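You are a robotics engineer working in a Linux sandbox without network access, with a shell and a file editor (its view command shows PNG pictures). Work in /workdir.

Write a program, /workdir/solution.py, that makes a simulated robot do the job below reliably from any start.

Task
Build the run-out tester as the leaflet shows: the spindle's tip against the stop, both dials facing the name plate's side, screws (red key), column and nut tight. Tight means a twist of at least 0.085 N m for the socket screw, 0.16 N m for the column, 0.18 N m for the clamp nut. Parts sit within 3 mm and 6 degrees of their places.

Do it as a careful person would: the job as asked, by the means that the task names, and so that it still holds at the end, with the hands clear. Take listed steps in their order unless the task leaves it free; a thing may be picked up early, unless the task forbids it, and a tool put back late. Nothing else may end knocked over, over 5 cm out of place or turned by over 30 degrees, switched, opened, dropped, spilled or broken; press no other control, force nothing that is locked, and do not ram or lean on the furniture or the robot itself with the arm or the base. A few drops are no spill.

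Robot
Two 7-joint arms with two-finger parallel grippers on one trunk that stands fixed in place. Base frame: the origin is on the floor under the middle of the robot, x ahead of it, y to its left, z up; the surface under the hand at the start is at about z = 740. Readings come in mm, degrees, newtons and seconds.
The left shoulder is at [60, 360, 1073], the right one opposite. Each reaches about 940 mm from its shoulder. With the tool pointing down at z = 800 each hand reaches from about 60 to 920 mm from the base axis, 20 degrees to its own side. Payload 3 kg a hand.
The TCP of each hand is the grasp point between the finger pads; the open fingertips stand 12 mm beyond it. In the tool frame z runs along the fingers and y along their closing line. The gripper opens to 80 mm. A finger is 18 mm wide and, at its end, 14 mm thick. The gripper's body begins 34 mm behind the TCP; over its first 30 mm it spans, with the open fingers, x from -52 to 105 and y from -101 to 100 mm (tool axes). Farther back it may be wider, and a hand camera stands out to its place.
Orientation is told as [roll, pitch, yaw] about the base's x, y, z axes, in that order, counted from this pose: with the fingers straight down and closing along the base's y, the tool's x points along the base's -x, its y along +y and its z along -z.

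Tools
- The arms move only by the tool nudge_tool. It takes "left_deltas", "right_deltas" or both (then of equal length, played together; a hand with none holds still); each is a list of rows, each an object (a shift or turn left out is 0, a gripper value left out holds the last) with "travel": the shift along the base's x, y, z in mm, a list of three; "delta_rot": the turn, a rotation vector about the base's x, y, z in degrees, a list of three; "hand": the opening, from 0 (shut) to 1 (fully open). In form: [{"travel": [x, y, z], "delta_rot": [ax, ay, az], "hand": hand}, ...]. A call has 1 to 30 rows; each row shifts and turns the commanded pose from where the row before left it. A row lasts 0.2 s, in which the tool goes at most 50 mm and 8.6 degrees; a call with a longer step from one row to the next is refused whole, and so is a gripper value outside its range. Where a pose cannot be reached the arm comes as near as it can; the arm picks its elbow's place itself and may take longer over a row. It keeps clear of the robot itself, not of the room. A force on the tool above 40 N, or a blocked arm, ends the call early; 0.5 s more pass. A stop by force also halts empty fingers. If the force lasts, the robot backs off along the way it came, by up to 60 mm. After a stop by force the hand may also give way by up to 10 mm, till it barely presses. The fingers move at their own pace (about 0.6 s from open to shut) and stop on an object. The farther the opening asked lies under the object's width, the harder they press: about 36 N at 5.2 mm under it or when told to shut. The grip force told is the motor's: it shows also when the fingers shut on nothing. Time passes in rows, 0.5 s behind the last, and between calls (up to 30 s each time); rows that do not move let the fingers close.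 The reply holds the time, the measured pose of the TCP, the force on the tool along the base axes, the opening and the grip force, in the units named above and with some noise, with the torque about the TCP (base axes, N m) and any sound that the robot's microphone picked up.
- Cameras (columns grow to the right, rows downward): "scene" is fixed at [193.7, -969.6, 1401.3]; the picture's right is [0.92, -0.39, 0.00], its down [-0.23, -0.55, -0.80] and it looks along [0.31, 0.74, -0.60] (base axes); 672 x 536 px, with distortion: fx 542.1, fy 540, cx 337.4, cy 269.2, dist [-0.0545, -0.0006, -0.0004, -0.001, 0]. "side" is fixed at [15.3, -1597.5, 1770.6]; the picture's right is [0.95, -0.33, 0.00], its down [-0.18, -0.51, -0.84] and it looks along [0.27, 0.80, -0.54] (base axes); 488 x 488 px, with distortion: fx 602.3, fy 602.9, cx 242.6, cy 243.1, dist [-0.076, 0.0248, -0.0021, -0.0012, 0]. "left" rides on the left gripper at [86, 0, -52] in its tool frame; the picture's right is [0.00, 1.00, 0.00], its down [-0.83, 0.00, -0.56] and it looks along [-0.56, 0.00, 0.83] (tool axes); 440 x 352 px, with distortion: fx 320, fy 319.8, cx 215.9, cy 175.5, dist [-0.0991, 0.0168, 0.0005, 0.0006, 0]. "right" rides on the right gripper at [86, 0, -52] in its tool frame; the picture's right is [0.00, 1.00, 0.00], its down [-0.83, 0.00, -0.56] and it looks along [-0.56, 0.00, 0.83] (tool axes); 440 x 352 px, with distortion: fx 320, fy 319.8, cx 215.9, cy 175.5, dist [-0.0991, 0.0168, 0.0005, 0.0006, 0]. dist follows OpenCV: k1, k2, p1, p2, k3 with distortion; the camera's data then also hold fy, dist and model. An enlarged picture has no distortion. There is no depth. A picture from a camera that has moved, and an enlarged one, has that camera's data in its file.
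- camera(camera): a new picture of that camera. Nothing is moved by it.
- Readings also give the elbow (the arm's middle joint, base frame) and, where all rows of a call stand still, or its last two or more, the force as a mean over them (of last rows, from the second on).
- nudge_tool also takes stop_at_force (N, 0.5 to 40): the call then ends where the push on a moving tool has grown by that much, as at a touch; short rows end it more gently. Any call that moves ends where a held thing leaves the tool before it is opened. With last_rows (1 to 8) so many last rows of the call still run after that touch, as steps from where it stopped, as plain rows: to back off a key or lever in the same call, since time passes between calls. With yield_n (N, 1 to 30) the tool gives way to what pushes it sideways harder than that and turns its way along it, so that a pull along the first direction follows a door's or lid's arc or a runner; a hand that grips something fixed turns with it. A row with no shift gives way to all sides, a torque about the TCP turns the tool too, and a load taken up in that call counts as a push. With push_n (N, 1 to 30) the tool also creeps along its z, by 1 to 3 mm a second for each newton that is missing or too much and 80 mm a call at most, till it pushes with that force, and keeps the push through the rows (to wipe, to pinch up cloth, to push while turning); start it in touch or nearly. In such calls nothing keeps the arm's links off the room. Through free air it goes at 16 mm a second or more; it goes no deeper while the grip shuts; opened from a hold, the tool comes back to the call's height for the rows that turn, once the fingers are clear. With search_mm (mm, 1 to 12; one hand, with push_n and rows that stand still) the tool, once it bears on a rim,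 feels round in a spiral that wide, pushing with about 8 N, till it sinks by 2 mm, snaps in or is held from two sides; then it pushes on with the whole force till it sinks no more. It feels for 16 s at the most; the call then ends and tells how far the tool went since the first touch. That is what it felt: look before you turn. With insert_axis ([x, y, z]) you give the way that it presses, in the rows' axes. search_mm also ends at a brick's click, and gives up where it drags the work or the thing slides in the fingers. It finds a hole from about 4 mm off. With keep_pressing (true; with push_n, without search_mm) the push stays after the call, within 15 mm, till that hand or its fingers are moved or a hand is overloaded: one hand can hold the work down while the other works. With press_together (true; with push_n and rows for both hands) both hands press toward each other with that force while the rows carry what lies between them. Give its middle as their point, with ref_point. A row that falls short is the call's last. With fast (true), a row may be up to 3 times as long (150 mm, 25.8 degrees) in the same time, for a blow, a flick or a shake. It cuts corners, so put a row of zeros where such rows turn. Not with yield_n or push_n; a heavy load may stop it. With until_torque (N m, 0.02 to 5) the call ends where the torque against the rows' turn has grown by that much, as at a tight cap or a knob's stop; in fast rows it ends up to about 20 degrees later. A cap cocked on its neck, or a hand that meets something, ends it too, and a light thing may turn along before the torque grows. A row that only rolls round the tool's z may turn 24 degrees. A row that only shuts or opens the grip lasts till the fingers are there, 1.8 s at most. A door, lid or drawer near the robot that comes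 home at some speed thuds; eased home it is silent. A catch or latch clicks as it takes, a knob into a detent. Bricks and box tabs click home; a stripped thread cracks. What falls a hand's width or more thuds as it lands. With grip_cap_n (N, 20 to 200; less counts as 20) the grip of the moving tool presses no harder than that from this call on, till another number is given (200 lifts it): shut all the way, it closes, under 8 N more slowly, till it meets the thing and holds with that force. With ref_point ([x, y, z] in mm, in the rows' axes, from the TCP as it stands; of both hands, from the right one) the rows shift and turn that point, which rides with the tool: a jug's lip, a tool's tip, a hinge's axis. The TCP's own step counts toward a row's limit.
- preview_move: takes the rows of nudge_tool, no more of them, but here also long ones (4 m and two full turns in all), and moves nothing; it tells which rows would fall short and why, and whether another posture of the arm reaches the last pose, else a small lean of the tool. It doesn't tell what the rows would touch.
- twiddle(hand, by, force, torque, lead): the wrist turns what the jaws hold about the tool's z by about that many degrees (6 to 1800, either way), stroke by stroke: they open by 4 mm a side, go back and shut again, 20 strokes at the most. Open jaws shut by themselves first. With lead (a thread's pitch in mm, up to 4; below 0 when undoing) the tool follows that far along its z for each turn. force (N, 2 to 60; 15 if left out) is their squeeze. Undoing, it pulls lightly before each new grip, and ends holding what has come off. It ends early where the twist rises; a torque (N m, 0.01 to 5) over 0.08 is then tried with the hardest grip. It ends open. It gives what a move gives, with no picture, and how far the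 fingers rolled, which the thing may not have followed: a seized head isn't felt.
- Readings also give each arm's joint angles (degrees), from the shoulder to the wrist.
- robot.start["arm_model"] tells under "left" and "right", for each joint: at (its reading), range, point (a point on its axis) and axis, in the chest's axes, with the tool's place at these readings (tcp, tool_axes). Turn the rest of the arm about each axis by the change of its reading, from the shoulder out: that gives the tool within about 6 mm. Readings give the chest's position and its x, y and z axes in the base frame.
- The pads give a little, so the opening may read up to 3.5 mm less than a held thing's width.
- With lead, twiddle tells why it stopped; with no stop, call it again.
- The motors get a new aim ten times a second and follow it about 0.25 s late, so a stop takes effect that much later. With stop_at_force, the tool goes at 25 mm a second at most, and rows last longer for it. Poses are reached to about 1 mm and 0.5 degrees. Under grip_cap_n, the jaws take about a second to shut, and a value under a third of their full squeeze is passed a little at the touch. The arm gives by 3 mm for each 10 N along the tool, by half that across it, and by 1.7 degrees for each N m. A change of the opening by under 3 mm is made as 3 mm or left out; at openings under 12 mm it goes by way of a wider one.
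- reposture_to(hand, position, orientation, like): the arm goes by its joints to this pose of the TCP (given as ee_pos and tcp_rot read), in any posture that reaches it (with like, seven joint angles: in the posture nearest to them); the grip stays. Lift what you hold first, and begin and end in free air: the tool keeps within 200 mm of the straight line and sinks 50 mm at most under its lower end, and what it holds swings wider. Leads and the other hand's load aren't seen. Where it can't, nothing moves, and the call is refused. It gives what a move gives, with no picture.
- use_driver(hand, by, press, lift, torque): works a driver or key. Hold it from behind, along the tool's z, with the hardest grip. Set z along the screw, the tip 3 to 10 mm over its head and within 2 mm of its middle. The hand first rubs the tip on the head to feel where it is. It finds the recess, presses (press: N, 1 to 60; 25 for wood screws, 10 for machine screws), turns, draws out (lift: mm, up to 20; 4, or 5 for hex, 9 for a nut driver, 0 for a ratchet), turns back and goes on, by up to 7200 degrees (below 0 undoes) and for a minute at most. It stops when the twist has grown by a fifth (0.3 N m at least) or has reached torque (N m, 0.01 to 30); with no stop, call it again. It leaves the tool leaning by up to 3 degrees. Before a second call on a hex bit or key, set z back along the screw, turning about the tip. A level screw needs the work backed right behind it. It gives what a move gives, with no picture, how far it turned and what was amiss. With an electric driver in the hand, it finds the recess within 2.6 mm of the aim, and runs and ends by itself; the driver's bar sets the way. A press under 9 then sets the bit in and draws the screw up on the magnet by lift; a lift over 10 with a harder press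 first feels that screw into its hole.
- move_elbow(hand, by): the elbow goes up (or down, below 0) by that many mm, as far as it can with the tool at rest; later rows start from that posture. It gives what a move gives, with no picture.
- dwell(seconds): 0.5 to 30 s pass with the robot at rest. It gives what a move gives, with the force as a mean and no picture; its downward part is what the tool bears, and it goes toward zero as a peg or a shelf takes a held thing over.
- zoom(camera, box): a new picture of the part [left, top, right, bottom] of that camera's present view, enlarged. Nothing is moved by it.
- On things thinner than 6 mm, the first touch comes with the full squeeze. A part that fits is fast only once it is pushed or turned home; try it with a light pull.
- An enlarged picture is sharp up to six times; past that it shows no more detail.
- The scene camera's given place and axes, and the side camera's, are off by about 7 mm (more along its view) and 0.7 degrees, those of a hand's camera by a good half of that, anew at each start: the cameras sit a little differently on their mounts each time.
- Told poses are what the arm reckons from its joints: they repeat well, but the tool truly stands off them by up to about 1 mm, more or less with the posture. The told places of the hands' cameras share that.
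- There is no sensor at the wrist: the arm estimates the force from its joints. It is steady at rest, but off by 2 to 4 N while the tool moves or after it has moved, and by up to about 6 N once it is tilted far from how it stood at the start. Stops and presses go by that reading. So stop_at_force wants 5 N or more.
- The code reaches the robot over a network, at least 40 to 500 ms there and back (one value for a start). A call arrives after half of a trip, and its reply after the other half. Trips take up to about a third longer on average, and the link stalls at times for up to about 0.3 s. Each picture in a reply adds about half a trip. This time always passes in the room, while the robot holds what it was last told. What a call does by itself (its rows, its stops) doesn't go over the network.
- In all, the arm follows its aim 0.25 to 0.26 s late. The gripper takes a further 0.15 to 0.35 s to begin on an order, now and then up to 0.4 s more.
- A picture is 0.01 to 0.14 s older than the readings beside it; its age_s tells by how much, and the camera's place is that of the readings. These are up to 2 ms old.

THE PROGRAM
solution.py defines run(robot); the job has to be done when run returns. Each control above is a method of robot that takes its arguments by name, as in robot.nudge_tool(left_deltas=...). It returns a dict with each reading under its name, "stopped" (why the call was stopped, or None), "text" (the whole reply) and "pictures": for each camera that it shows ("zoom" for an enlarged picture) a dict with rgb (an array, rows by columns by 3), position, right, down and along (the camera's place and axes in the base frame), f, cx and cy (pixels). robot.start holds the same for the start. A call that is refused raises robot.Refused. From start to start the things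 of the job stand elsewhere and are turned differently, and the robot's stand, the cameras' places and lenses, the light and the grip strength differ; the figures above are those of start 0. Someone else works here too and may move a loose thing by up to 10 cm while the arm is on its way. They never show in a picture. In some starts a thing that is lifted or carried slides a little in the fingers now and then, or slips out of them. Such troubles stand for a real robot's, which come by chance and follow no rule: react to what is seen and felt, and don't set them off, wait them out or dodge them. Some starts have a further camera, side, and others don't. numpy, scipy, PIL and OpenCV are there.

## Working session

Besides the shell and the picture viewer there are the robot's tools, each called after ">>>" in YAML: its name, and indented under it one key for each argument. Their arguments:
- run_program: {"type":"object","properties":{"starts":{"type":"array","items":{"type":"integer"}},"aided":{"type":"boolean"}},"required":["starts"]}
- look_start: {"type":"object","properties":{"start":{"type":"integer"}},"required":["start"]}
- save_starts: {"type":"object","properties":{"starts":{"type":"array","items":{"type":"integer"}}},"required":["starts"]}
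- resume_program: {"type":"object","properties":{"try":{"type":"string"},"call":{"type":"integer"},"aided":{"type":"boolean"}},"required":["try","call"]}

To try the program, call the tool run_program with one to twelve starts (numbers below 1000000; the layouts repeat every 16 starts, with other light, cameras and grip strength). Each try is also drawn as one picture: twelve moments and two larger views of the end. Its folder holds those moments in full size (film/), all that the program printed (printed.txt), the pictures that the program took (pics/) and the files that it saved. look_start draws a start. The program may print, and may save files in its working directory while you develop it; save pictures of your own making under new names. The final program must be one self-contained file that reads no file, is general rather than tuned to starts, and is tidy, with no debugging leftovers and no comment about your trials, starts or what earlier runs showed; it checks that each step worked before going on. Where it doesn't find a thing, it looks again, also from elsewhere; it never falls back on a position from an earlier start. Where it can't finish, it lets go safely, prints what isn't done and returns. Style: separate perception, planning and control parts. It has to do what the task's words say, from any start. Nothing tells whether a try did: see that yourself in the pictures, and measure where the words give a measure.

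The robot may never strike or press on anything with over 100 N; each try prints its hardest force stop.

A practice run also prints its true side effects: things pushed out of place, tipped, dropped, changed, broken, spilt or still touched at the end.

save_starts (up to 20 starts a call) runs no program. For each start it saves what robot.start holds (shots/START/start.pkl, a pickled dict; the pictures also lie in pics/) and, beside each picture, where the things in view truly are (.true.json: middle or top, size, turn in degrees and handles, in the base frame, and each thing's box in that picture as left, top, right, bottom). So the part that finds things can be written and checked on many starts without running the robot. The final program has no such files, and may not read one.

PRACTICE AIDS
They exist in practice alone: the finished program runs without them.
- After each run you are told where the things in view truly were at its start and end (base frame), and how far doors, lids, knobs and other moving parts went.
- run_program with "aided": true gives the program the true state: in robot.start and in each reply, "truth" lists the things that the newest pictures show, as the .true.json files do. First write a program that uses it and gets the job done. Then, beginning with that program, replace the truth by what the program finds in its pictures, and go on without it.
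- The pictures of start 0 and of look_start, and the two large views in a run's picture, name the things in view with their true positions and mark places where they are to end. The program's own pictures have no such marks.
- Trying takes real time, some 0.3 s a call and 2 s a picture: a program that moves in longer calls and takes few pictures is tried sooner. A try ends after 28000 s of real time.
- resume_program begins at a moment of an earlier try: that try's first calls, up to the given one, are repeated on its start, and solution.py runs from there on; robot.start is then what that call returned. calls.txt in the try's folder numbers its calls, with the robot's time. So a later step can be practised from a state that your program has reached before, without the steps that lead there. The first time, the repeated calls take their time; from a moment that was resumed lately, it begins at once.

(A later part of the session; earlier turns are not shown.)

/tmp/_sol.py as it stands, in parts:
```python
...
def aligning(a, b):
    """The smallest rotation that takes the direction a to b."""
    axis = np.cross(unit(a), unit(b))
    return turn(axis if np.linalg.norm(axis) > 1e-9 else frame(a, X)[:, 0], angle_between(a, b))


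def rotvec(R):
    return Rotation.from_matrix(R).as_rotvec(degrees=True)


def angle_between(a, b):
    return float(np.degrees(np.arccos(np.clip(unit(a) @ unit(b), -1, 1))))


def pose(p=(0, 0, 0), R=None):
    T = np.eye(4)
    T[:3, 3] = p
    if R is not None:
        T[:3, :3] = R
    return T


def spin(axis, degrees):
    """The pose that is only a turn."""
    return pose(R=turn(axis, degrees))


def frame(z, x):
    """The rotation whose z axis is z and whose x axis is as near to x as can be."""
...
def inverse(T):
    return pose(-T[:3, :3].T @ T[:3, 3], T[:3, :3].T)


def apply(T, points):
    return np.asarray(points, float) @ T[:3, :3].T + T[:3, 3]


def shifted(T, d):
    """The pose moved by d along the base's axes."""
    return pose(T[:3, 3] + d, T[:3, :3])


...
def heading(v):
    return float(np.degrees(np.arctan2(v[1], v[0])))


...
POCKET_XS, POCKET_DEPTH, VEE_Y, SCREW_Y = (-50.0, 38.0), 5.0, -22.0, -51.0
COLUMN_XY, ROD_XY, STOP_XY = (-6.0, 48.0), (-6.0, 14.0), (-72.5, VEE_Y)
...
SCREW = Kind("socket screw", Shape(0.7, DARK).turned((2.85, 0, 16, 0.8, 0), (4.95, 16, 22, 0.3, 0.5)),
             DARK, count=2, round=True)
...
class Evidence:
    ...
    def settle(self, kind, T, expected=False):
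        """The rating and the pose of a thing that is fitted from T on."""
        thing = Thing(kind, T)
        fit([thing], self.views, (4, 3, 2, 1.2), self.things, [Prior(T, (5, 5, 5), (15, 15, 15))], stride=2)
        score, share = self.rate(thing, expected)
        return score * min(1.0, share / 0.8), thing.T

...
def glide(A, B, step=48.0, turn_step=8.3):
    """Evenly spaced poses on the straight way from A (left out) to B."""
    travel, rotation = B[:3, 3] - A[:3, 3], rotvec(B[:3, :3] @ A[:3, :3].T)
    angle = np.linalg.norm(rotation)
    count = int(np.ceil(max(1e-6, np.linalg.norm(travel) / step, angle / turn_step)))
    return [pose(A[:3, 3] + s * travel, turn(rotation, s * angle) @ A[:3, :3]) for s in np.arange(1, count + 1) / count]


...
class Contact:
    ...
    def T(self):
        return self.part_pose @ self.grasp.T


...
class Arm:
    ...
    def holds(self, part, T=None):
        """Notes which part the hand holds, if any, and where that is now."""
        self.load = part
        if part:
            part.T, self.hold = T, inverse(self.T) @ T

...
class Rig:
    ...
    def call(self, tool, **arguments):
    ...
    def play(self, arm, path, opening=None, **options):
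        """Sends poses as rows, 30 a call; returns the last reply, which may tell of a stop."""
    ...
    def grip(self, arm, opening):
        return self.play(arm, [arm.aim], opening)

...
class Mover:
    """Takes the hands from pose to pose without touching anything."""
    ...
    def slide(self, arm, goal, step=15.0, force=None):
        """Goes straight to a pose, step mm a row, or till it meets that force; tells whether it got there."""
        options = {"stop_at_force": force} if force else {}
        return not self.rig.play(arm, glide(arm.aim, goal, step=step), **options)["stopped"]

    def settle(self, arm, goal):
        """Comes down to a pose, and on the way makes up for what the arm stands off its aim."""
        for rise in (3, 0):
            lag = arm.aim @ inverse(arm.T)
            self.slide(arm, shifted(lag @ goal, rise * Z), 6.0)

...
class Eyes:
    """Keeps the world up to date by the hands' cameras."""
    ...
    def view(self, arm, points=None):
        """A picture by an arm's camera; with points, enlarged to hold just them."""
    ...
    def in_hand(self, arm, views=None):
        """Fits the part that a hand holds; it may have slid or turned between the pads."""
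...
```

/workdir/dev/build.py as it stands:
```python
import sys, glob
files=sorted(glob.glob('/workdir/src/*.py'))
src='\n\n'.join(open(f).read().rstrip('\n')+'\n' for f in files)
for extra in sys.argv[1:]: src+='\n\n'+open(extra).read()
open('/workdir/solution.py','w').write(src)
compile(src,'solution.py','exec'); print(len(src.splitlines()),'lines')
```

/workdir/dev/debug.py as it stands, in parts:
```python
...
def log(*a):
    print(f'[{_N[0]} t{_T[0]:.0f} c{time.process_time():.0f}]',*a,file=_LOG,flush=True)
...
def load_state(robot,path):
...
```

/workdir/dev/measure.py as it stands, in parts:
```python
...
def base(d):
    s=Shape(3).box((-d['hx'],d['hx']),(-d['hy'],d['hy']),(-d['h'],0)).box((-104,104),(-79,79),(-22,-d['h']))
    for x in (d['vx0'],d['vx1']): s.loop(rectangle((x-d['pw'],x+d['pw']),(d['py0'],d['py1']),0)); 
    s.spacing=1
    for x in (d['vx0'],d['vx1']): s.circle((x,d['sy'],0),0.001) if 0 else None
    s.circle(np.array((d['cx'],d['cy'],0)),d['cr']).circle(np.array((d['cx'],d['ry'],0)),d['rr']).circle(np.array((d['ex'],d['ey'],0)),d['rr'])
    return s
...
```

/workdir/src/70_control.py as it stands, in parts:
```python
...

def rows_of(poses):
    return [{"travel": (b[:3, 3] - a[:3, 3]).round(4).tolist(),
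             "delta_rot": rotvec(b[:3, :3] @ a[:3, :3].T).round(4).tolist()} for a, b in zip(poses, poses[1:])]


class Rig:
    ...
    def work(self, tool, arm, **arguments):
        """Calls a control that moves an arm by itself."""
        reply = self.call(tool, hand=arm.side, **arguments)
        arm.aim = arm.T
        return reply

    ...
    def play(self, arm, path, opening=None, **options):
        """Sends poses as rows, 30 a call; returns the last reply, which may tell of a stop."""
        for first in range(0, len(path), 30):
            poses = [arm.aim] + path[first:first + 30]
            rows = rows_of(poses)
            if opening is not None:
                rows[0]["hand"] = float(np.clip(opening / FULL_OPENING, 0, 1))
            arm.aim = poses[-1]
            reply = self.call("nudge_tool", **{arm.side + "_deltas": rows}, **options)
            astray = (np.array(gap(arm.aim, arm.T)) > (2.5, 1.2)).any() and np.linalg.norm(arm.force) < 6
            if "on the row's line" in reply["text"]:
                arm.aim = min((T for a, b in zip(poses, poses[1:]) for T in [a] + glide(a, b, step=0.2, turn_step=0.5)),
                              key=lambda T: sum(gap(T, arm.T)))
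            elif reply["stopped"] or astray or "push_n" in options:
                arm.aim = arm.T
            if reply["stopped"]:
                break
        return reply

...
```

View /tmp/m.png

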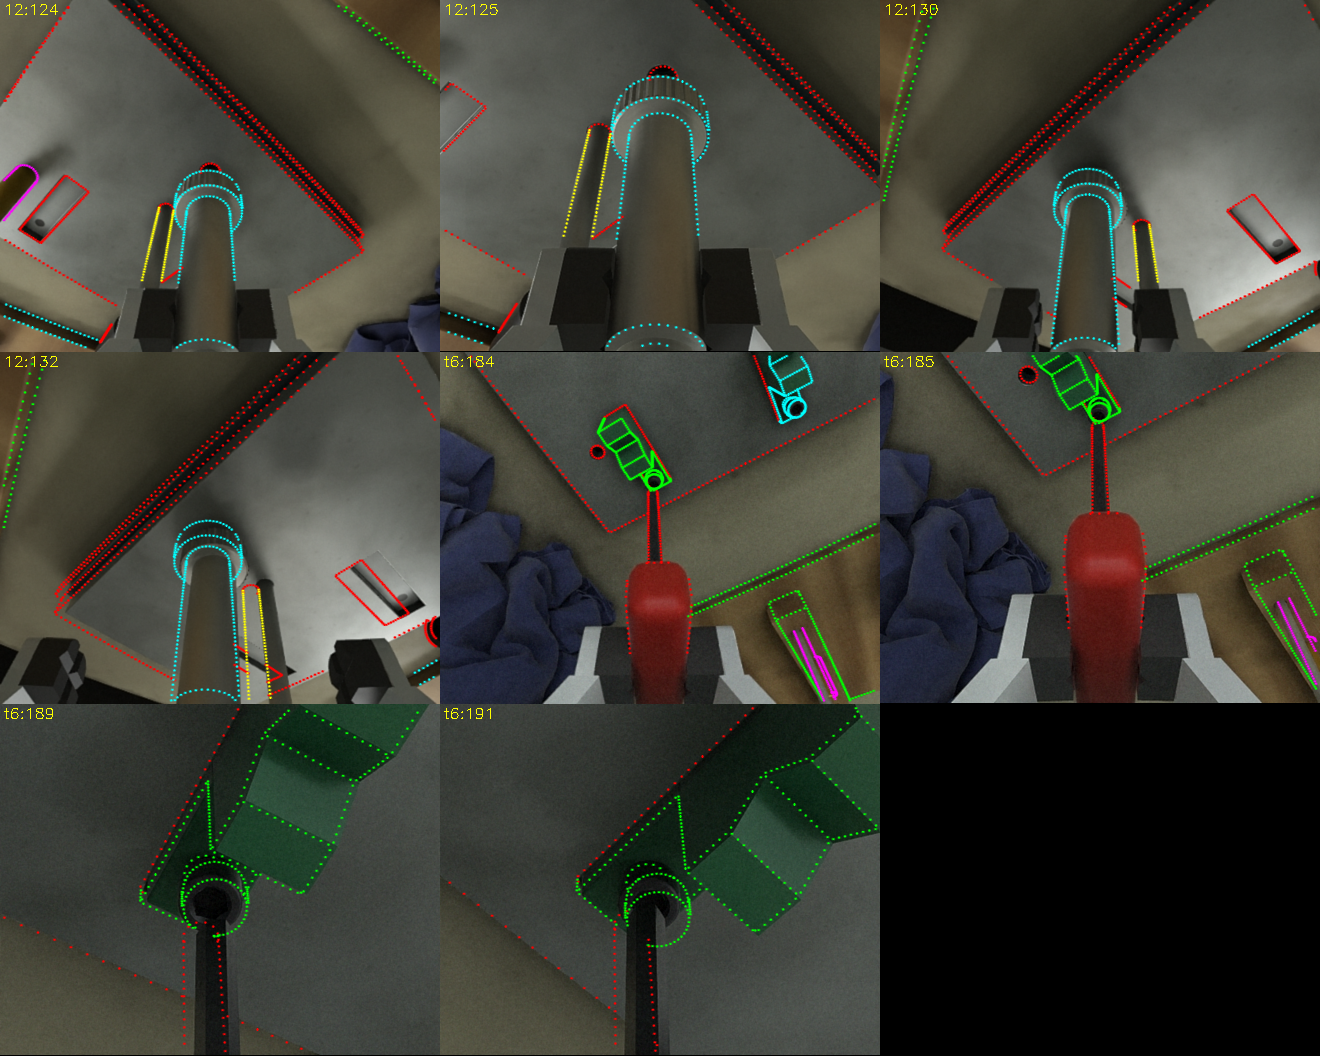

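```bash
cd /workdir && cat > /tmp/x.py <<'E'
def run(robot):
    rig,world,ex=load_state(robot,'/workdir/runs/019_start12/state_127.pkl'); mover=Mover(rig,world); eyes=Eyes(rig,world,mover)
    arm=rig.arms[ex['side']=='right']; col=arm.load
    mover.slide(arm,shifted(arm.aim,-14*Z),1.5,8.0)
    axis=apply(world.base.T,(*COLUMN_XY,0)); log('base',world.base.T[:3,3],'col',col.T[:3,3]-axis)
    def about(T,a): return pose(axis)@spin(Z,a)@pose(-axis)@T
    rod=world.base.T[:3,:3]@Y*-1
    log('angle closing-rod',angle_between(arm.T[:3,1],rod))
    rig.play(arm,[shifted(about(arm.aim,-a),-a/240*Z-0.7*Z) for a in range(10,91,10)],until_torque=0.3)
    rig.grip(arm,26); arm.holds(None)
    T0=pose((*axis[:2],arm.T[2,3]),frame(-Z,about(arm.T,90)[:3,0]))
    for k in range(22):
        rig.play(arm,[about(T0,-a) for a in (72,54,36,18,0)]+[T0])
        before=arm.T; rig.grip(arm,0); log('shut',(arm.T-before)[:3,3].round(1),(arm.T-T0)[:3,3].round(1),'w',arm.width,'F',arm.force,'Tz',arm.torque[2])
        r=rig.play(arm,[shifted(about(T0,-a),-a/240*Z) for a in np.arange(7.5,91,7.5)],until_torque=0.3)
        if r['stopped']: break
        rig.grip(arm,26)
        if k%5==4: eyes.view(arm)
    for tq in (0.3,0.3,0.5,1.0):
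        rig.play(arm,[about(arm.aim,-a) for a in np.arange(1,15.1,1)],until_torque=tq)
        rig.call('dwell',seconds=0.5); log('Tz',arm.torque)
        rig.grip(arm,26); log('open Tz',arm.torque); eyes.view(arm); rig.play(arm,glide(arm.aim,about(T0,-30))); rig.grip(arm,0)
    rig.grip(arm,26)
E
python dev/build.py dev/debug.py /tmp/x.py
```

```text
2646 lines
```

>>> resume_program:
  try: "019_start12"
  call: 127

```text
start 12: the program crashed; ended at 216 s after 4 calls; force stops 0; side effects: none; picture: runs/020_start12/film.png
truly, at the start (base frame, mm): tester base middle [449.0, 22.0, 751.0], turned -12.0 degrees; vee block middle [621.0, 354.0, 763.0], turned 53.0 degrees; vee block middle [542.0, 437.0, 767.0], turned -69.0 degrees; end stop middle [478.0, 277.0, 782.0], turned -87.0 degrees; guide rod middle [481.0, 217.0, 800.0], turned -87.0 degrees; test spindle middle [561.0, 307.0, 770.0], turned 37.0 degrees; height sleeve middle [485.0, -115.0, 754.0], turned 3.0 degrees; gauge arm middle [354.0, -225.0, 766.0], turned 179.0 degrees; thrust washer middle [513.0, -243.0, 754.0], turned 43.0 degrees; dial indicator middle [595.0, -327.0, 759.0], turned -16.0 degrees; dial indicator middle [593.0, -152.0, 763.0], turned -107.0 degrees; socket screw middle [527.0, 397.0, 754.0], turned -20.0 degrees; socket screw middle [502.0, 350.0, 754.0], turned 159.0 degrees; column middle [404.0, -479.0, 751.0], turned -58.0 degrees; clamp nut middle [389.0, -351.0, 760.0], turned 13.0 degrees; red tee key middle [366.0, 211.0, 806.0], turned -87.0 degrees
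truly, at the end (base frame, mm): tester base middle [449.0, 22.0, 751.0], turned -12.0 degrees; vee block middle [621.0, 354.0, 763.0], turned 53.0 degrees; vee block middle [542.0, 437.0, 767.0], turned -69.0 degrees; end stop middle [374.0, 15.0, 774.0], turned -128.0 degrees; guide rod middle [446.0, 37.0, 798.0], turned -173.0 degrees; test spindle middle [561.0, 307.0, 770.0], turned 35.0 degrees; height sleeve middle [485.0, -115.0, 754.0], turned 3.0 degrees; gauge arm middle [354.0, -225.0, 766.0], turned 179.0 degrees; thrust washer middle [513.0, -243.0, 754.0], turned 43.0 degrees; dial indicator middle [595.0, -327.0, 759.0], turned -16.0 degrees; dial indicator middle [593.0, -152.0, 763.0], turned -107.0 degrees; socket screw middle [527.0, 397.0, 754.0], turned -20.0 degrees; socket screw middle [502.0, 350.0, 754.0], turned 159.0 degrees; column middle [453.0, 70.0, 809.0], turned -136.0 degrees; clamp nut middle [389.0, -351.0, 760.0], turned 13.0 degrees; red tee key middle [366.0, 211.0, 806.0], turned -87.0 degrees
Traceback (most recent call last):
  File "solution.py", line 1838, in call
    reply = getattr(self.robot, tool)(**arguments)
Refused: row 1 steps farther than a row can; nothing moved

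The above exception was the direct cause of the following exception:

Traceback (most recent call last):
  File "solution.py", line 2636, in run
    rig.play(arm,[about(T0,-a) for a in (72,54,36,18,0)]+[T0])
    ~~~~~~~~^^^^^^^^^^^^^^^^^^^^^^^^^^^^^^^^^^^^^^^^^^^^^^^^^^
  File "solution.py", line 1868, in play
    reply = self.call("nudge_tool", **{arm.side + "_deltas": rows}, **options)
  File "solution.py", line 2553, in _logged_call
    try: r=_call(self,tool,**k)
           ~~~~~^^^^^^^^^^^^^^^
  File "solution.py", line 1840, in call
    raise Failure(f"{tool} was refused: {refusal}") from refusal
<run_path>.Failure: nudge_tool was refused: row 1 steps farther than a row can; nothing moved
```

```bash
cd /workdir && cut -c1-300 runs/020_start12/log.txt; sed -i 's/rig.play(arm,\[about(T0,-a) for a in (72,54,36,18,0)\]+\[T0\])/rig.play(arm,glide(arm.aim,T0,48,8.3 if k==0 else 20)+[T0])/' /tmp/x.py; python dev/build.py dev/debug.py /tmp/x.py
```

```text
[128 t212 c1]     nudge_tool l 10 {'stop_at_force': 8.0} F [-2.7, 0.2, 1.6] Tz 0.21 w 17.8 z 833.1 yaw -56 :: stopped in row 9 (left hand): FORCE; 
[128 t212 c1] base [450.13834294  21.99928335 762.18957748] col [-0.41543321  0.44537447  6.40978799]
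[128 t212 c1] angle closing-rod 135.19383668941737
[129 t214 c1]     nudge_tool l 9 {'until_torque': 0.3} F [3.9, -2.0, -0.6] Tz 0.05 w 17.8 z 832.7 yaw -147 :: 
[131 t216 c1] REFUSED nudge_tool was refused: row 1 steps farther than a row can; nothing moved
2646 lines
```

>>> resume_program:
  try: "019_start12"
  call: 127

```text
start 12: the program ran to its end; ended at 387 s after 94 calls; force stops 0; side effects: none; picture: runs/021_start12/film.png
truly, at the start (base frame, mm): tester base middle [449.0, 22.0, 751.0], turned -12.0 degrees; vee block middle [621.0, 354.0, 763.0], turned 53.0 degrees; vee block middle [542.0, 437.0, 767.0], turned -69.0 degrees; end stop middle [478.0, 277.0, 782.0], turned -87.0 degrees; guide rod middle [481.0, 217.0, 800.0], turned -87.0 degrees; test spindle middle [561.0, 307.0, 770.0], turned 37.0 degrees; height sleeve middle [485.0, -115.0, 754.0], turned 3.0 degrees; gauge arm middle [354.0, -225.0, 766.0], turned 179.0 degrees; thrust washer middle [513.0, -243.0, 754.0], turned 43.0 degrees; dial indicator middle [595.0, -327.0, 759.0], turned -16.0 degrees; dial indicator middle [593.0, -152.0, 763.0], turned -107.0 degrees; socket screw middle [527.0, 397.0, 754.0], turned -20.0 degrees; socket screw middle [502.0, 350.0, 754.0], turned 159.0 degrees; column middle [404.0, -479.0, 751.0], turned -58.0 degrees; clamp nut middle [389.0, -351.0, 760.0], turned 13.0 degrees; red tee key middle [366.0, 211.0, 806.0], turned -87.0 degrees
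truly, at the end (base frame, mm): tester base middle [449.0, 22.0, 751.0], turned -12.0 degrees; vee block middle [542.0, 437.0, 767.0], turned -69.0 degrees; end stop middle [374.0, 15.0, 774.0], turned -128.0 degrees; guide rod middle [446.0, 37.0, 798.0], turned -173.0 degrees; height sleeve middle [485.0, -115.0, 754.0], turned 3.0 degrees; gauge arm middle [354.0, -225.0, 766.0], turned 179.0 degrees; thrust washer middle [513.0, -243.0, 754.0], turned 43.0 degrees; dial indicator middle [595.0, -327.0, 759.0], turned -16.0 degrees; dial indicator middle [593.0, -152.0, 763.0], turned -107.0 degrees; column middle [453.0, 70.0, 803.0], turned -36.0 degrees; clamp nut middle [389.0, -351.0, 760.0], turned 13.0 degrees; red tee key middle [366.0, 211.0, 806.0], turned -87.0 degrees; vee board middle [451.0, 301.0, 770.0], turned -87.0 degrees; navy work t-shirt middle [742.0, 103.0, 784.0], its own corners (two of the hem, then the upper outer ends) [[648.0, 94.0, 743.0], [752.0, 121.0, 742.0], [661.0, -26.0, 752.0], [673.0, 162.0, 741.0]], the middle of its top edge [852.0, 70.0, 745.0], 12% lying open; gauge board middle [445.0, -280.0, 768.0], turned -91.0 degrees
```

```bash
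cd /workdir && cut -c1-250 runs/021_start12/log.txt | sed "s/nudge_tool//; s/'until_torque'/ut/" | awk 'NR<16 || NR>28'
```

```text
[128 t212 c0]      l 10 {'stop_at_force': 8.0} F [-2.7, 0.2, 1.6] Tz 0.21 w 17.8 z 833.1 yaw -56 :: stopped in row 8 (left hand): FORCE; 
[128 t212 c0] base [450.13834294  21.99928335 762.18957748] col [-0.41543321  0.44537447  6.40978799]
[128 t212 c0] angle closing-rod 135.19383668941737
[129 t214 c0]      l 9 {ut: 0.3} F [3.9, -2.0, -0.6] Tz 0.05 w 17.8 z 832.7 yaw -147 :: 
[132 t220 c0] shut [-0.4 -0.3  0. ] [ 0.3 -0.5  0.9] w 17.8 F [-1.5 -3.1  2. ] Tz 0.03
[133 t223 c0]      l 12 {ut: 0.3} F [-0.2, -3.0, 3.0] Tz -0.03 w 17.6 z 833.5 yaw -147 :: 
[136 t227 c0] shut [-0.3 -0.3  0.1] [ 0.  -0.1  1.4] w 17.4 F [ 0.  -1.2  1.4] Tz 0.0
[137 t230 c0]      l 12 {ut: 0.3} F [0.2, -0.8, 1.4] Tz -0.04 w 17.4 z 833.4 yaw -146 :: 
[140 t235 c0] shut [0.3 0.1 0. ] [ 0.3 -0.3  1.8] w 17.4 F [ 0.3 -0.9  0.5] Tz 0.07
[141 t238 c0]      l 12 {ut: 0.3} F [-2.8, -0.4, 2.3] Tz 0.09 w 17.4 z 834.3 yaw -147 :: 
[144 t242 c0] shut [0.2 0.1 0.1] [0.1 0.1 2.3] w 17.4 F [-0.2 -2.7  0.4] Tz -0.03
[145 t245 c0]      l 12 {ut: 0.3} F [-1.0, -2.4, 2.1] Tz 0.01 w 17.4 z 834.9 yaw -146 :: 
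[148 t250 c0] shut [ 0.1  0.1 -0.1] [-0.2 -0.   2.8] w 17.4 F [ 1.1 -0.5  2.1] Tz 0.02
[149 t253 c0]      l 12 {ut: 0.3} F [-7.0, 2.5, 9.7] Tz -0.04 w 17.4 z 835.3 yaw -146 :: 
[153 t259 c0] shut [-0.6 -0.4 -0.1] [ 0.3 -0.6 -2.5] w 17.6 F [-3.8 -3.5  1.2] Tz -0.02
[182 t316 c1] shut [-0.2 -0.2  0. ] [ 0.1  0.4 -2.9] w 17.4 F [-1.9 -2.7  2.2] Tz 0.07
[183 t319 c1]      l 12 {ut: 0.3} F [-1.0, -2.6, -7.9] Tz 0.07 w 17.4 z 829.7 yaw -146 :: 
[186 t324 c1] shut [0.5 0.3 0.1] [ 0.  -0.7  3.9] w 17.4 F [ 1.5  0.9 -0.2] Tz 0.05
[187 t327 c1]      l 12 {ut: 0.3} F [-2.2, -1.5, 12.0] Tz -0.09 w 17.4 z 836.3 yaw -147 :: 
[190 t333 c1] shut [-0.7 -0.7  0.2] [ 0.3 -0.7 -3.3] w 17.4 F [-3.1 -3.3  1. ] Tz 0.08
[191 t336 c1]      l 12 {ut: 0.3} F [0.6, -3.0, -7.1] Tz 0.22 w 17.8 z 829.7 yaw -146 :: 
[195 t341 c1] shut [ 0.1  0.  -0.1] [ 0.3 -0.3  2.5] w 17.4 F [-0.5 -1.2  0.6] Tz 0.03
[196 t345 c1]      l 12 {ut: 0.3} F [-0.6, -3.3, 1.4] Tz -0.05 w 17.6 z 834.6 yaw -120 :: stopped in row 10 (left hand): the torque grew by the amount asked; 
[197 t350 c1]      l 15 {ut: 0.3} F [-0.9, -2.8, 1.0] Tz 0.1 w 17.4 z 834.7 yaw -135 :: 
[198 t352 c1]     dwell r 0 {'seconds': 0.5} F [-0.1, 1.5, -1.4] Tz 0.08 w 25.4 z 1263.5 yaw 86 :: 
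[198 t352 c1] Tz [ 0.12 -0.09  0.09]
[199 t353 c1] open Tz [ 0.12 -0.11  0.01]
[203 t362 c1]      l 15 {ut: 0.3} F [0.5, -2.7, 1.6] Tz 0.11 w 17.6 z 832.0 yaw -101 :: 
[204 t363 c1]     dwell r 0 {'seconds': 0.5} F [0.7, 1.6, -1.2] Tz 0.07 w 25.4 z 1263.5 yaw 86 :: 
[204 t363 c1] Tz [0.07 0.08 0.11]
[205 t364 c1] open Tz [ 0.02  0.07 -0.06]
[209 t372 c1]      l 15 {ut: 0.5} F [-0.5, -3.2, 1.4] Tz 0.07 w 17.6 z 832.3 yaw -101 :: 
[210 t373 c1]     dwell r 0 {'seconds': 0.5} F [0.7, 1.6, -1.1] Tz 0.05 w 25.4 z 1263.5 yaw 86 :: 
[210 t373 c1] Tz [0.24 0.03 0.06]
[211 t374 c1] open Tz [ 0.26  0.02 -0.08]
[215 t380 c1]      l 15 {ut: 1.0} F [0.4, -2.8, 0.3] Tz 0.17 w 17.6 z 832.2 yaw -101 :: 
[216 t381 c1]     dwell r 0 {'seconds': 0.5} F [0.6, 1.6, -1.1] Tz 0.04 w 25.4 z 1263.5 yaw 86 :: 
[216 t381 c1] Tz [0.17 0.06 0.14]
[217 t383 c1] open Tz [0.19 0.03 0.04]
```

```bash
cd /workdir && grep -n "" runs/021_start12/calls.txt | sed -n '1,2p;66,70p;190,197p'; python - <<'E'
import sys,re; sys.path.insert(0,'dev'); from edit import sub
sub('src/70_control.py',("""            astray = (np.array""","""            astray = opening is None and (np.array"""))
E
cat > /tmp/x.py <<'E'
def run(robot):
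    rig,world,ex=load_state(robot,'/workdir/runs/019_start12/state_127.pkl'); mover=Mover(rig,world); eyes=Eyes(rig,world,mover)
    arm=rig.arms[ex['side']=='right']; arm.load=None; arm.aim=arm.T
    axis=apply(world.base.T,(*COLUMN_XY,0))
    def about(T,a): return pose(axis)@spin(Z,a)@pose(-axis)@T
    def tr(full=False):
        r=rig.call('camera',camera=arm.side); t=r['truth']; t=t['things'] if isinstance(t,dict) else t
        c=[x for x in t if x['name']=='column']; log('TRUE',c if full else [{k:v for k,v in x.items() if 'turn' in k or 'yaw' in k} for x in c],'hand',round(heading(-arm.T[:3,0]),1),'grip',r['left_finger_force'],'Tz',arm.torque[2])
    tr(True); log(robot.start['text'][:1500])
    o=rig.arms[1]; p=o.T[:3,3].copy()
    for k in range(3): r=rig.call('nudge_tool',right_deltas=[dict(travel=[0.04,0,-0.14],delta_rot=[0,0,0.04])]*30)
    log('tiny rows',o.T[:3,3]-p,heading(-o.T[:3,0]))
    T0=arm.T
    for step,n,tq in ((2,30,0.15),(2,15,0.3),(1,15,1),(7.5,6,1),(20,3,1)):
        rig.grip(arm,0); tr()
        r=rig.play(arm,[about(arm.aim,-step*a) for a in range(1,n+1)],until_torque=tq); tr()
        rig.grip(arm,26); tr(); rig.play(arm,glide(arm.aim,T0))
    rig.grip(arm,0); rig.work('twiddle',arm,by=60,force=30,torque=0.3,lead=1.5); tr()
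E
python dev/build.py dev/debug.py /tmp/x.py
```

```text
1:1 2.4 s reposture_to
2:2 2.6 s camera
66:66 127.0 s reposture_to
67:67 127.2 s zoom
68:68 128.7 s nudge_tool
69:69 133.8 s reposture_to
70:70 134.0 s preview_move
190:190 332.6 s nudge_tool
191:191 336.1 s nudge_tool
192:192 338.2 s nudge_tool
193:193 338.4 s camera
194:194 340.3 s nudge_tool
195:195 341.4 s nudge_tool
196:196 344.8 s nudge_tool
197:197 350.5 s nudge_tool
2641 lines
```

>>> resume_program:
  try: "021_start12"
  call: 194
  aided: true

```text
start 12: the program crashed; ended at 341 s after 1 calls; force stops 0; side effects: none; picture: runs/022_start12/film.png
truly, at the start (base frame, mm): tester base middle [449.0, 22.0, 751.0], turned -12.0 degrees; vee block middle [621.0, 354.0, 763.0], turned 53.0 degrees; vee block middle [542.0, 437.0, 767.0], turned -69.0 degrees; end stop middle [478.0, 277.0, 782.0], turned -87.0 degrees; guide rod middle [481.0, 217.0, 800.0], turned -87.0 degrees; test spindle middle [561.0, 307.0, 770.0], turned 37.0 degrees; height sleeve middle [485.0, -115.0, 754.0], turned 3.0 degrees; gauge arm middle [354.0, -225.0, 766.0], turned 179.0 degrees; thrust washer middle [513.0, -243.0, 754.0], turned 43.0 degrees; dial indicator middle [595.0, -327.0, 759.0], turned -16.0 degrees; dial indicator middle [593.0, -152.0, 763.0], turned -107.0 degrees; socket screw middle [527.0, 397.0, 754.0], turned -20.0 degrees; socket screw middle [502.0, 350.0, 754.0], turned 159.0 degrees; column middle [404.0, -479.0, 751.0], turned -58.0 degrees; clamp nut middle [389.0, -351.0, 760.0], turned 13.0 degrees; red tee key middle [366.0, 211.0, 806.0], turned -87.0 degrees
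truly, at the end (base frame, mm): tester base middle [449.0, 22.0, 751.0], turned -12.0 degrees; vee block middle [542.0, 437.0, 767.0], turned -69.0 degrees; end stop middle [374.0, 15.0, 774.0], turned -128.0 degrees; guide rod middle [446.0, 37.0, 798.0], turned -173.0 degrees; height sleeve middle [485.0, -115.0, 754.0], turned 3.0 degrees; gauge arm middle [354.0, -225.0, 766.0], turned 179.0 degrees; thrust washer middle [513.0, -243.0, 754.0], turned 43.0 degrees; dial indicator middle [595.0, -327.0, 759.0], turned -16.0 degrees; dial indicator middle [593.0, -152.0, 763.0], turned -107.0 degrees; column middle [453.0, 70.0, 803.0], turned -35.0 degrees; clamp nut middle [389.0, -351.0, 760.0], turned 13.0 degrees; red tee key middle [366.0, 211.0, 806.0], turned -87.0 degrees; vee board middle [451.0, 301.0, 770.0], turned -87.0 degrees; navy work t-shirt middle [742.0, 103.0, 784.0], its own corners (two of the hem, then the upper outer ends) [[648.0, 94.0, 743.0], [752.0, 121.0, 742.0], [661.0, -26.0, 752.0], [673.0, 162.0, 741.0]], the middle of its top edge [852.0, 70.0, 745.0], 12% lying open; gauge board middle [445.0, -280.0, 768.0], turned -91.0 degrees
Traceback (most recent call last):
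  File "solution.py", line 2632, in run
    tr(True); log(robot.start['text'][:1500])
    ~~^^^^^^
  File "solution.py", line 2631, in tr
    c=[x for x in t if x['name']=='column']; log('TRUE',c if full else [{k:v for k,v in x.items() if 'turn' in k or 'yaw' in k} for x in c],'hand',round(heading(-arm.T[:3,0]),1),'grip',r['left_finger_force'],'Tz',arm.torque[2])
                                                                                                                                                                                         ~^^^^^^^^^^^^^^^^^^^^^
KeyError: 'left_finger_force'
```

```bash
cd /workdir && cut -c1-420 runs/022_start12/log.txt | sed "s/nudge_tool//; s/'until_torque'/ut/" 
```

```text
(no output)
```

```bash
cd /workdir && sed -i "s/r\['left_finger_force'\]/r.get('left_finger_force')/" /tmp/x.py && python dev/build.py dev/debug.py /tmp/x.py && sed -n '184,191p' runs/021_start12/calls.txt
```

```text
2641 lines
184 320.9 s nudge_tool
185 322.8 s nudge_tool
186 324.1 s nudge_tool
187 327.1 s nudge_tool
188 329.1 s nudge_tool
189 330.9 s nudge_tool
190 332.6 s nudge_tool
191 336.1 s nudge_tool
```

>>> resume_program:
  try: "021_start12"
  call: 189
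  aided: true

```text
start 12: the program ran to its end; ended at 398 s after 42 calls; force stops 0; side effects: none; picture: runs/023_start12/film.png
truly, at the start (base frame, mm): tester base middle [449.0, 22.0, 751.0], turned -12.0 degrees; vee block middle [621.0, 354.0, 763.0], turned 53.0 degrees; vee block middle [542.0, 437.0, 767.0], turned -69.0 degrees; end stop middle [478.0, 277.0, 782.0], turned -87.0 degrees; guide rod middle [481.0, 217.0, 800.0], turned -87.0 degrees; test spindle middle [561.0, 307.0, 770.0], turned 37.0 degrees; height sleeve middle [485.0, -115.0, 754.0], turned 3.0 degrees; gauge arm middle [354.0, -225.0, 766.0], turned 179.0 degrees; thrust washer middle [513.0, -243.0, 754.0], turned 43.0 degrees; dial indicator middle [595.0, -327.0, 759.0], turned -16.0 degrees; dial indicator middle [593.0, -152.0, 763.0], turned -107.0 degrees; socket screw middle [527.0, 397.0, 754.0], turned -20.0 degrees; socket screw middle [502.0, 350.0, 754.0], turned 159.0 degrees; column middle [404.0, -479.0, 751.0], turned -58.0 degrees; clamp nut middle [389.0, -351.0, 760.0], turned 13.0 degrees; red tee key middle [366.0, 211.0, 806.0], turned -87.0 degrees
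truly, at the end (base frame, mm): tester base middle [449.0, 22.0, 751.0], turned -12.0 degrees; vee block middle [542.0, 437.0, 767.0], turned -69.0 degrees; end stop middle [374.0, 15.0, 774.0], turned -128.0 degrees; guide rod middle [446.0, 37.0, 798.0], turned -173.0 degrees; height sleeve middle [485.0, -115.0, 754.0], turned 3.0 degrees; gauge arm middle [354.0, -225.0, 766.0], turned 179.0 degrees; thrust washer middle [513.0, -243.0, 754.0], turned 43.0 degrees; dial indicator middle [595.0, -327.0, 759.0], turned -16.0 degrees; dial indicator middle [593.0, -152.0, 763.0], turned -107.0 degrees; column middle [453.0, 70.0, 803.0], turned -39.0 degrees; clamp nut middle [389.0, -351.0, 760.0], turned 13.0 degrees; red tee key middle [366.0, 211.0, 806.0], turned -87.0 degrees; vee board middle [451.0, 301.0, 770.0], turned -87.0 degrees; navy work t-shirt middle [742.0, 103.0, 784.0], its own corners (two of the hem, then the upper outer ends) [[648.0, 94.0, 743.0], [752.0, 121.0, 742.0], [661.0, -26.0, 752.0], [673.0, 162.0, 741.0]], the middle of its top edge [852.0, 70.0, 745.0], 12% lying open; gauge board middle [445.0, -280.0, 768.0], turned -91.0 degrees
```

```bash
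cd /workdir
cut -c1-330 runs/023_start12/log.txt | sed "s/nudge_tool//; s/'until_torque'/ut/" 
```

```text
[128 t0 c1] TRUE [{'name': 'column', 'centre': [453.0, 70.0, 803.0], 'size': [28.0, 28.0, 106.0], 'yaw': 45.0, 'tilt': 0, 'foot_top_z': [750.0, 856.0]}] hand -56.3 grip None Tz 0.04
[128 t0 c1] t: 330.9
left_ee_pos: [455.0, 70.3, 829.5]
left_tcp_rot: [0.0, 0.1, -56.3]
left_contact_force: [-1.4, -1.8, 0.2]
left_wrist_torque: [0.06, -0.19, 0.04]
left_grip_width: 26.4
left_finger_force: 0.1
left_joint angles: [26.4, 16.8, 9.0, 139.0, -6.3, 24.7, -15.5]
left_elbow: [205.9, 273.1, 1352.0]
right_ee_pos: [340.0, -461.8, 1263.6]
right_tcp_rot: [-0.1, -0.2, 85.6]
right_contact_force: [-0.1, 0.5, -0.3]
right_wrist_torque: [-0.29, 0.01, 0.03]
right_grip_width: 25.4
right_finger_force: 0.0
right_joint angles: [-17.0, -45.1, -1.9, 130.0, -1.2, 95.1, -104.1]
right_elbow: [-98.9, -314.1, 1355.0]
left joints allow a turn about the tool's z of: [230.0, -180.0]
chest position: [-0.2, 0.1, 1072.9]
chest axes: [[1.0, 0.0, 0.0001], [0.0, 1.0, -0.0001], [-0.0001, 0.0001, 1.0]]
[131 t351 c1] tiny rows [ 0.   0.1 -9. ] 89.2
[133 t353 c1] TRUE [{'yaw': 45.0}] hand -56.6 grip None Tz -0.12
[134 t354 c1]      l 30 {ut: 0.15} F [-1.3, -1.7, 0.0] Tz 0.11 w 17.4 z 829.4 yaw -61 :: stopped in row 3 (left hand): the torque grew by the amount asked; 
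[135 t354 c1] TRUE [{'yaw': 41.0}] hand -60.6 grip None Tz 0.11
[137 t356 c1] TRUE [{'yaw': 41.0}] hand -60.6 grip None Tz 0.08
[140 t358 c1] TRUE [{'yaw': 41.0}] hand -56.5 grip None Tz -0.03
[141 t363 c1]      l 15 {ut: 0.3} F [-5.2, -3.7, 1.2] Tz 0.07 w 17.4 z 829.2 yaw -86 :: 
[142 t363 c1] TRUE [{'yaw': 11.0}] hand -86.5 grip None Tz 0.07
[144 t365 c1] TRUE [{'yaw': 11.0}] hand -86.5 grip None Tz 0.08
[147 t368 c1] TRUE [{'yaw': 11.0}] hand -56.7 grip None Tz 0.02
[148 t371 c1]      l 15 {ut: 1} F [-3.9, -2.7, 2.0] Tz 0.02 w 17.6 z 829.3 yaw -71 :: 
[149 t371 c1] TRUE [{'yaw': -4.0}] hand -71.4 grip None Tz 0.02
[151 t373 c1] TRUE [{'yaw': -4.0}] hand -71.4 grip None Tz -0.03
[154 t376 c1] TRUE [{'yaw': -4.0}] hand -56.6 grip None Tz 0.0
[155 t378 c1]      l 6 {ut: 1} F [-2.3, -3.9, 0.7] Tz 0.11 w 17.6 z 829.1 yaw -102 :: 
[156 t378 c1] TRUE [{'yaw': -37.0}] hand -101.6 grip None Tz 0.11
[158 t380 c1] TRUE [{'yaw': -37.0}] hand -101.6 grip None Tz 0.08
[161 t383 c1] TRUE [{'yaw': -37.0}] hand -56.5 grip None Tz -0.01
[162 t384 c1]      l 3 {ut: 1} F [-2.5, 0.3, 2.2] Tz 0.05 w 17.4 z 829.0 yaw -116 :: 
[163 t384 c1] TRUE [{'yaw': -39.0}] hand -116.4 grip None Tz 0.05
[165 t386 c1] TRUE [{'yaw': -39.0}] hand -116.5 grip None Tz -0.04
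[168 t398 c1]     twiddle l 0 {'hand': 'left', 'by': 60, 'force': 30, 'torque': 0.3, 'lead': 1.5} F [0.5, -2.5, 2.2] Tz -0.08 w 28.5 z 829.5 yaw -116 :: fingers rolled: 60.0 | strokes: 1
[169 t398 c1] TRUE [{'yaw': -39.0}] hand -116.4 grip None Tz -0.08
```

```bash
cd /workdir && python - <<'E'
import sys,re; sys.path.insert(0,'dev'); from edit import sub
sub('src/70_control.py',('''def rows_of(poses):
    return [{"travel": (b[:3, 3] - a[:3, 3]).round(4).tolist(),
             "delta_rot": rotvec(b[:3, :3] @ a[:3, :3].T).round(4).tolist()} for a, b in zip(poses, poses[1:])]''',
'''def rows_of(poses):
    """The rows that lead through poses. The robot takes shifts in tenths of a millimetre."""
    travels = np.diff([(T[:3, 3] - poses[0][:3, 3]).round(1) for T in poses], axis=0).round(1)
    return [{"travel": travel.tolist(), "delta_rot": rotvec(b[:3, :3] @ a[:3, :3].T).round(4).tolist()}
            for travel, a, b in zip(travels, poses, poses[1:])]'''))
E
cat > /tmp/x.py <<'E'
def run(robot):
    rig,world,ex=load_state(robot,'/workdir/runs/019_start12/state_127.pkl'); mover=Mover(rig,world); eyes=Eyes(rig,world,mover)
    arm=rig.arms[ex['side']=='right']; arm.load=None; arm.aim=arm.T
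    axis=apply(world.base.T,(*COLUMN_XY,0))
    def about(T,a): return pose(axis)@spin(Z,a)@pose(-axis)@T
    raw=lambda rows,**k: getattr(robot,'nudge_tool')(left_deltas=rows,**k)
    rig.play(arm,glide(arm.aim,about(arm.aim,55))); T0=arm.aim
    r=rig.grip(arm,0); log('grip',r['left_finger_force'],arm.width); out=[]
    for k in range(9):
        r=raw([dict(travel=[0,0,-1.3])]); out.append((r['left_contact_force'][2],r['left_ee_pos'][2]))
        if r['stopped']: break
    log('axial',out); raw([dict(travel=[0,0,1.3*len(out)])]); rig.grip(arm,26); rig.play(arm,[arm.aim]*2); rig.play(arm,glide(arm.T,T0))
    for opening in (26,0,26,0):
      for step in (4,):
        raw([dict(hand=26/80)]); res=[]
        for tq in (0.08,0.12,0.16,0.2,0.25,0.3):
            raw([dict(delta_rot=[0,0,-4])]); b=raw([dict(hand=opening/80)])
            r=raw([dict(delta_rot=[0,0,-step])]*10,until_torque=tq)
            m=[l for l in r['text'].split('\n') if 'stopped in row' in l]
            res.append((tq,m[0][15:17] if m else '-',b['left_wrist_torque'][2],r['left_wrist_torque'][2]))
            raw([dict(hand=26/80)]); back=-56-r['left_tcp_rot'][2]; raw([dict(delta_rot=[0,0,back/4])]*4)
        log('opening',opening,res)
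    log([raw([{}])['left_wrist_torque'][2] for _ in range(10)]); log(raw([{}]*5)['text'][:600])
E
python dev/build.py dev/debug.py /tmp/x.py; tail -2 runs/023_start12/calls.txt
```

```text
2648 lines
230 398.1 s twiddle
231 398.2 s camera
```

>>> resume_program:
  try: "023_start12"
  call: 231

```text
start 12: the program ran to its end; ended at 599 s after 150 calls; force stops 0; side effects: none; picture: runs/024_start12/film.png
truly, at the start (base frame, mm): tester base middle [449.0, 22.0, 751.0], turned -12.0 degrees; vee block middle [621.0, 354.0, 763.0], turned 53.0 degrees; vee block middle [542.0, 437.0, 767.0], turned -69.0 degrees; end stop middle [478.0, 277.0, 782.0], turned -87.0 degrees; guide rod middle [481.0, 217.0, 800.0], turned -87.0 degrees; test spindle middle [561.0, 307.0, 770.0], turned 37.0 degrees; height sleeve middle [485.0, -115.0, 754.0], turned 3.0 degrees; gauge arm middle [354.0, -225.0, 766.0], turned 179.0 degrees; thrust washer middle [513.0, -243.0, 754.0], turned 43.0 degrees; dial indicator middle [595.0, -327.0, 759.0], turned -16.0 degrees; dial indicator middle [593.0, -152.0, 763.0], turned -107.0 degrees; socket screw middle [527.0, 397.0, 754.0], turned -20.0 degrees; socket screw middle [502.0, 350.0, 754.0], turned 159.0 degrees; column middle [404.0, -479.0, 751.0], turned -58.0 degrees; clamp nut middle [389.0, -351.0, 760.0], turned 13.0 degrees; red tee key middle [366.0, 211.0, 806.0], turned -87.0 degrees
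truly, at the end (base frame, mm): tester base middle [449.0, 22.0, 751.0], turned -12.0 degrees; end stop middle [374.0, 15.0, 774.0], turned -128.0 degrees; guide rod middle [446.0, 37.0, 798.0], turned -173.0 degrees; height sleeve middle [485.0, -115.0, 754.0], turned 3.0 degrees; gauge arm middle [354.0, -225.0, 766.0], turned 179.0 degrees; thrust washer middle [513.0, -243.0, 754.0], turned 43.0 degrees; dial indicator middle [595.0, -327.0, 759.0], turned -16.0 degrees; dial indicator middle [593.0, -152.0, 763.0], turned -107.0 degrees; column middle [453.0, 70.0, 803.0], turned -39.0 degrees; clamp nut middle [389.0, -351.0, 760.0], turned 13.0 degrees; red tee key middle [366.0, 211.0, 806.0], turned -87.0 degrees; vee board middle [451.0, 301.0, 770.0], turned -87.0 degrees; navy work t-shirt middle [742.0, 103.0, 784.0], its own corners (two of the hem, then the upper outer ends) [[648.0, 94.0, 743.0], [752.0, 121.0, 742.0], [661.0, -26.0, 752.0], [673.0, 162.0, 741.0]], the middle of its top edge [852.0, 70.0, 745.0], 12% lying open; gauge board middle [445.0, -280.0, 768.0], turned -91.0 degrees
```

```bash
cd /workdir && cut -c1-400 runs/024_start12/log.txt | head -30
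```

```text
[129 t402 c0] grip 29.2 17.6
[129 t402 c1] axial [(4.8, 829.4), (7.3, 829.4), (12.1, 829.4), (15.0, 829.4), (17.3, 829.4), (21.2, 829.0), (22.1, 828.6), (26.4, 828.6), (29.5, 828.6)]
[132 t415 c1] opening 26 [(0.08, '10', -0.01, 0.09), (0.12, '-', 0.0, 0.01), (0.16, '-', -0.05, 0.07), (0.2, '-', 0.08, 0.01), (0.25, '-', 0.03, -0.01), (0.3, '-', 0.01, -0.01)]
[132 t415 c1] opening 0 [(0.08, '2 ', -0.04, -0.12), (0.12, '2 ', 0.01, -0.18), (0.16, '2 ', 0.02, -0.09), (0.2, '10', 0.08, -0.1), (0.25, '-', 0.13, 0.2), (0.3, '-', 0.03, 0.26)]
[132 t415 c1] opening 26 [(0.08, '9 ', 0.01, -0.01), (0.12, '-', 0.12, 0.08), (0.16, '-', 0.05, 0.03), (0.2, '-', 0.03, 0.02), (0.25, '-', 0.09, 0.06), (0.3, '-', -0.03, -0.01)]
[132 t415 c1] opening 0 [(0.08, '5 ', 0.09, -0.02), (0.12, '2 ', -0.14, -0.1), (0.16, '2 ', 0.02, -0.03), (0.2, '5 ', 0.04, -0.12), (0.25, '10', 0.03, 0.01), (0.3, '-', 0.07, 0.16)]
[132 t415 c1] [0.01, 0.01, 0.03, 0.02, 0.02, 0.01, 0.03, 0.03, 0.02, 0.02]
[132 t415 c1] t: 599.3
left_ee_pos: [453.3, 69.6, 831.2]
left_tcp_rot: [-0.1, -0.7, -56.4]
left_contact_force: [0.1, -2.4, 0.8]
left_mean force: [-0.05, -2.52, 1.07]
left_wrist_torque: [0.14, 0.01, 0.02]
left_grip_width: 25.4
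left_finger_force: 0.0
left_joint angles: [17.5, 16.9, 17.3, 139.7, -11.2, 23.9, -12.1]
left_elbow: [212.2, 286.1, 1351.8]
right_ee_pos: [340.3, -461.7, 1254.6]
right_tcp_rot: [0.0, -0.1, 89.2]
right_contact_force: [-0.6, 1.3, -1.4]
right_mean force: [-0.55, 1.27, -1.42]
right_wrist_torque: [-0.33, -0.09, 0.04]
right_grip_width: 25.4
right_finger_force: 0.0
right_joint angles: [-15.7, 
```

```bash
cd /workdir
cat > /tmp/x.py <<'E'
def run(robot):
    rig,world,ex=load_state(robot,'/workdir/runs/019_start6/state_187.pkl'); mover=Mover(rig,world); eyes=Eyes(rig,world,mover)
    arm=rig.arms[ex['side']=='right']; arm.aim=arm.T; key=arm.load; key.T=arm.T@arm.hold
    screw=[p for p in world.built if p.kind is SCREW][0]
    def truth():
        r=rig.call('camera',camera=arm.side); t=r['truth']; t=t['things'] if isinstance(t,dict) else t
        log('TRUE',[(x['name'][:4],x['centre'],x['yaw'],x['tilt']) for x in t if x['name'][:6] in('socket','red te','tester')])
    def again(tq,by=3600):
        eyes.in_hand(arm); log('tip',apply(inverse(world.base.T),key.T[:3,3]).round(1),'lean',round(angle_between(key.T[:3,2],Z),1))
        G=pose(apply(world.base.T,(POCKET_XS[0],SCREW_Y,10.4+6)),aligning(key.T[:3,2],Z)@key.T[:3,:3])
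        mover.slide(arm,shifted(arm.aim,6*Z)); mover.settle(arm,G@inverse(arm.hold))
        r=rig.work('use_driver',arm,by=by,press=10,lift=5,torque=tq); log({k:v for k,v in r.items() if not k.startswith(('left','right','chest','text','pictures','truth'))}); truth()
    truth()
    for tq in (0.15,0.15,0.25,0.4,0.8): again(tq)
E
python dev/build.py dev/debug.py /tmp/x.py
```

```text
2639 lines
```

>>> resume_program:
  try: "019_start6"
  call: 191
  aided: true

```text
start 6: the program ran to its end; ended at 599 s after 31 calls; force stops 0; side effects: tee key is still touched; picture: runs/025_start6/film.png
truly, at the start (base frame, mm): tester base middle [561.0, -5.0, 751.0], turned -175.0 degrees; vee block middle [389.0, 191.0, 767.0], turned 57.0 degrees; vee block middle [539.0, 463.0, 767.0], turned 18.0 degrees; end stop middle [542.0, 299.0, 782.0], turned -83.0 degrees; guide rod middle [549.0, 239.0, 800.0], turned -83.0 degrees; test spindle middle [623.0, 334.0, 770.0], turned -174.0 degrees; height sleeve middle [483.0, -406.0, 775.0], turned -61.0 degrees; gauge arm middle [423.0, -260.0, 766.0], turned 180.0 degrees; thrust washer middle [370.0, -134.0, 744.0], turned 105.0 degrees; dial indicator middle [686.0, -302.0, 756.0], turned 105.0 degrees; dial indicator middle [359.0, -254.0, 760.0], turned 114.0 degrees; socket screw middle [574.0, 392.0, 754.0], turned 134.0 degrees; socket screw middle [470.0, 326.0, 754.0], turned -163.0 degrees; column middle [563.0, -435.0, 761.0], turned -122.0 degrees; clamp nut middle [386.0, -385.0, 760.0], turned -22.0 degrees; red tee key middle [435.0, 225.0, 806.0], turned -83.0 degrees
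truly, at the end (base frame, mm): tester base middle [561.0, -5.0, 751.0], turned -175.0 degrees; vee block middle [520.0, 25.0, 774.0], turned -175.0 degrees; vee block middle [607.0, 33.0, 774.0], turned -175.0 degrees; end stop middle [545.0, 299.0, 782.0], turned -82.0 degrees; guide rod middle [553.0, 240.0, 800.0], turned -82.0 degrees; test spindle middle [626.0, 335.0, 770.0], turned -173.0 degrees; height sleeve middle [483.0, -406.0, 775.0], turned -61.0 degrees; gauge arm middle [423.0, -260.0, 766.0], turned 180.0 degrees; thrust washer middle [370.0, -134.0, 744.0], turned 105.0 degrees; dial indicator middle [686.0, -302.0, 756.0], turned 105.0 degrees; dial indicator middle [359.0, -254.0, 760.0], turned 114.0 degrees; socket screw middle [518.0, 42.0, 767.0], turned 80.0 degrees; socket screw middle [606.0, 50.0, 762.0], turned 178.0 degrees; column middle [563.0, -435.0, 761.0], turned -122.0 degrees; clamp nut middle [386.0, -385.0, 760.0], turned -22.0 degrees; red tee key middle [607.0, 51.0, 825.0], turned -125.0 degrees
```

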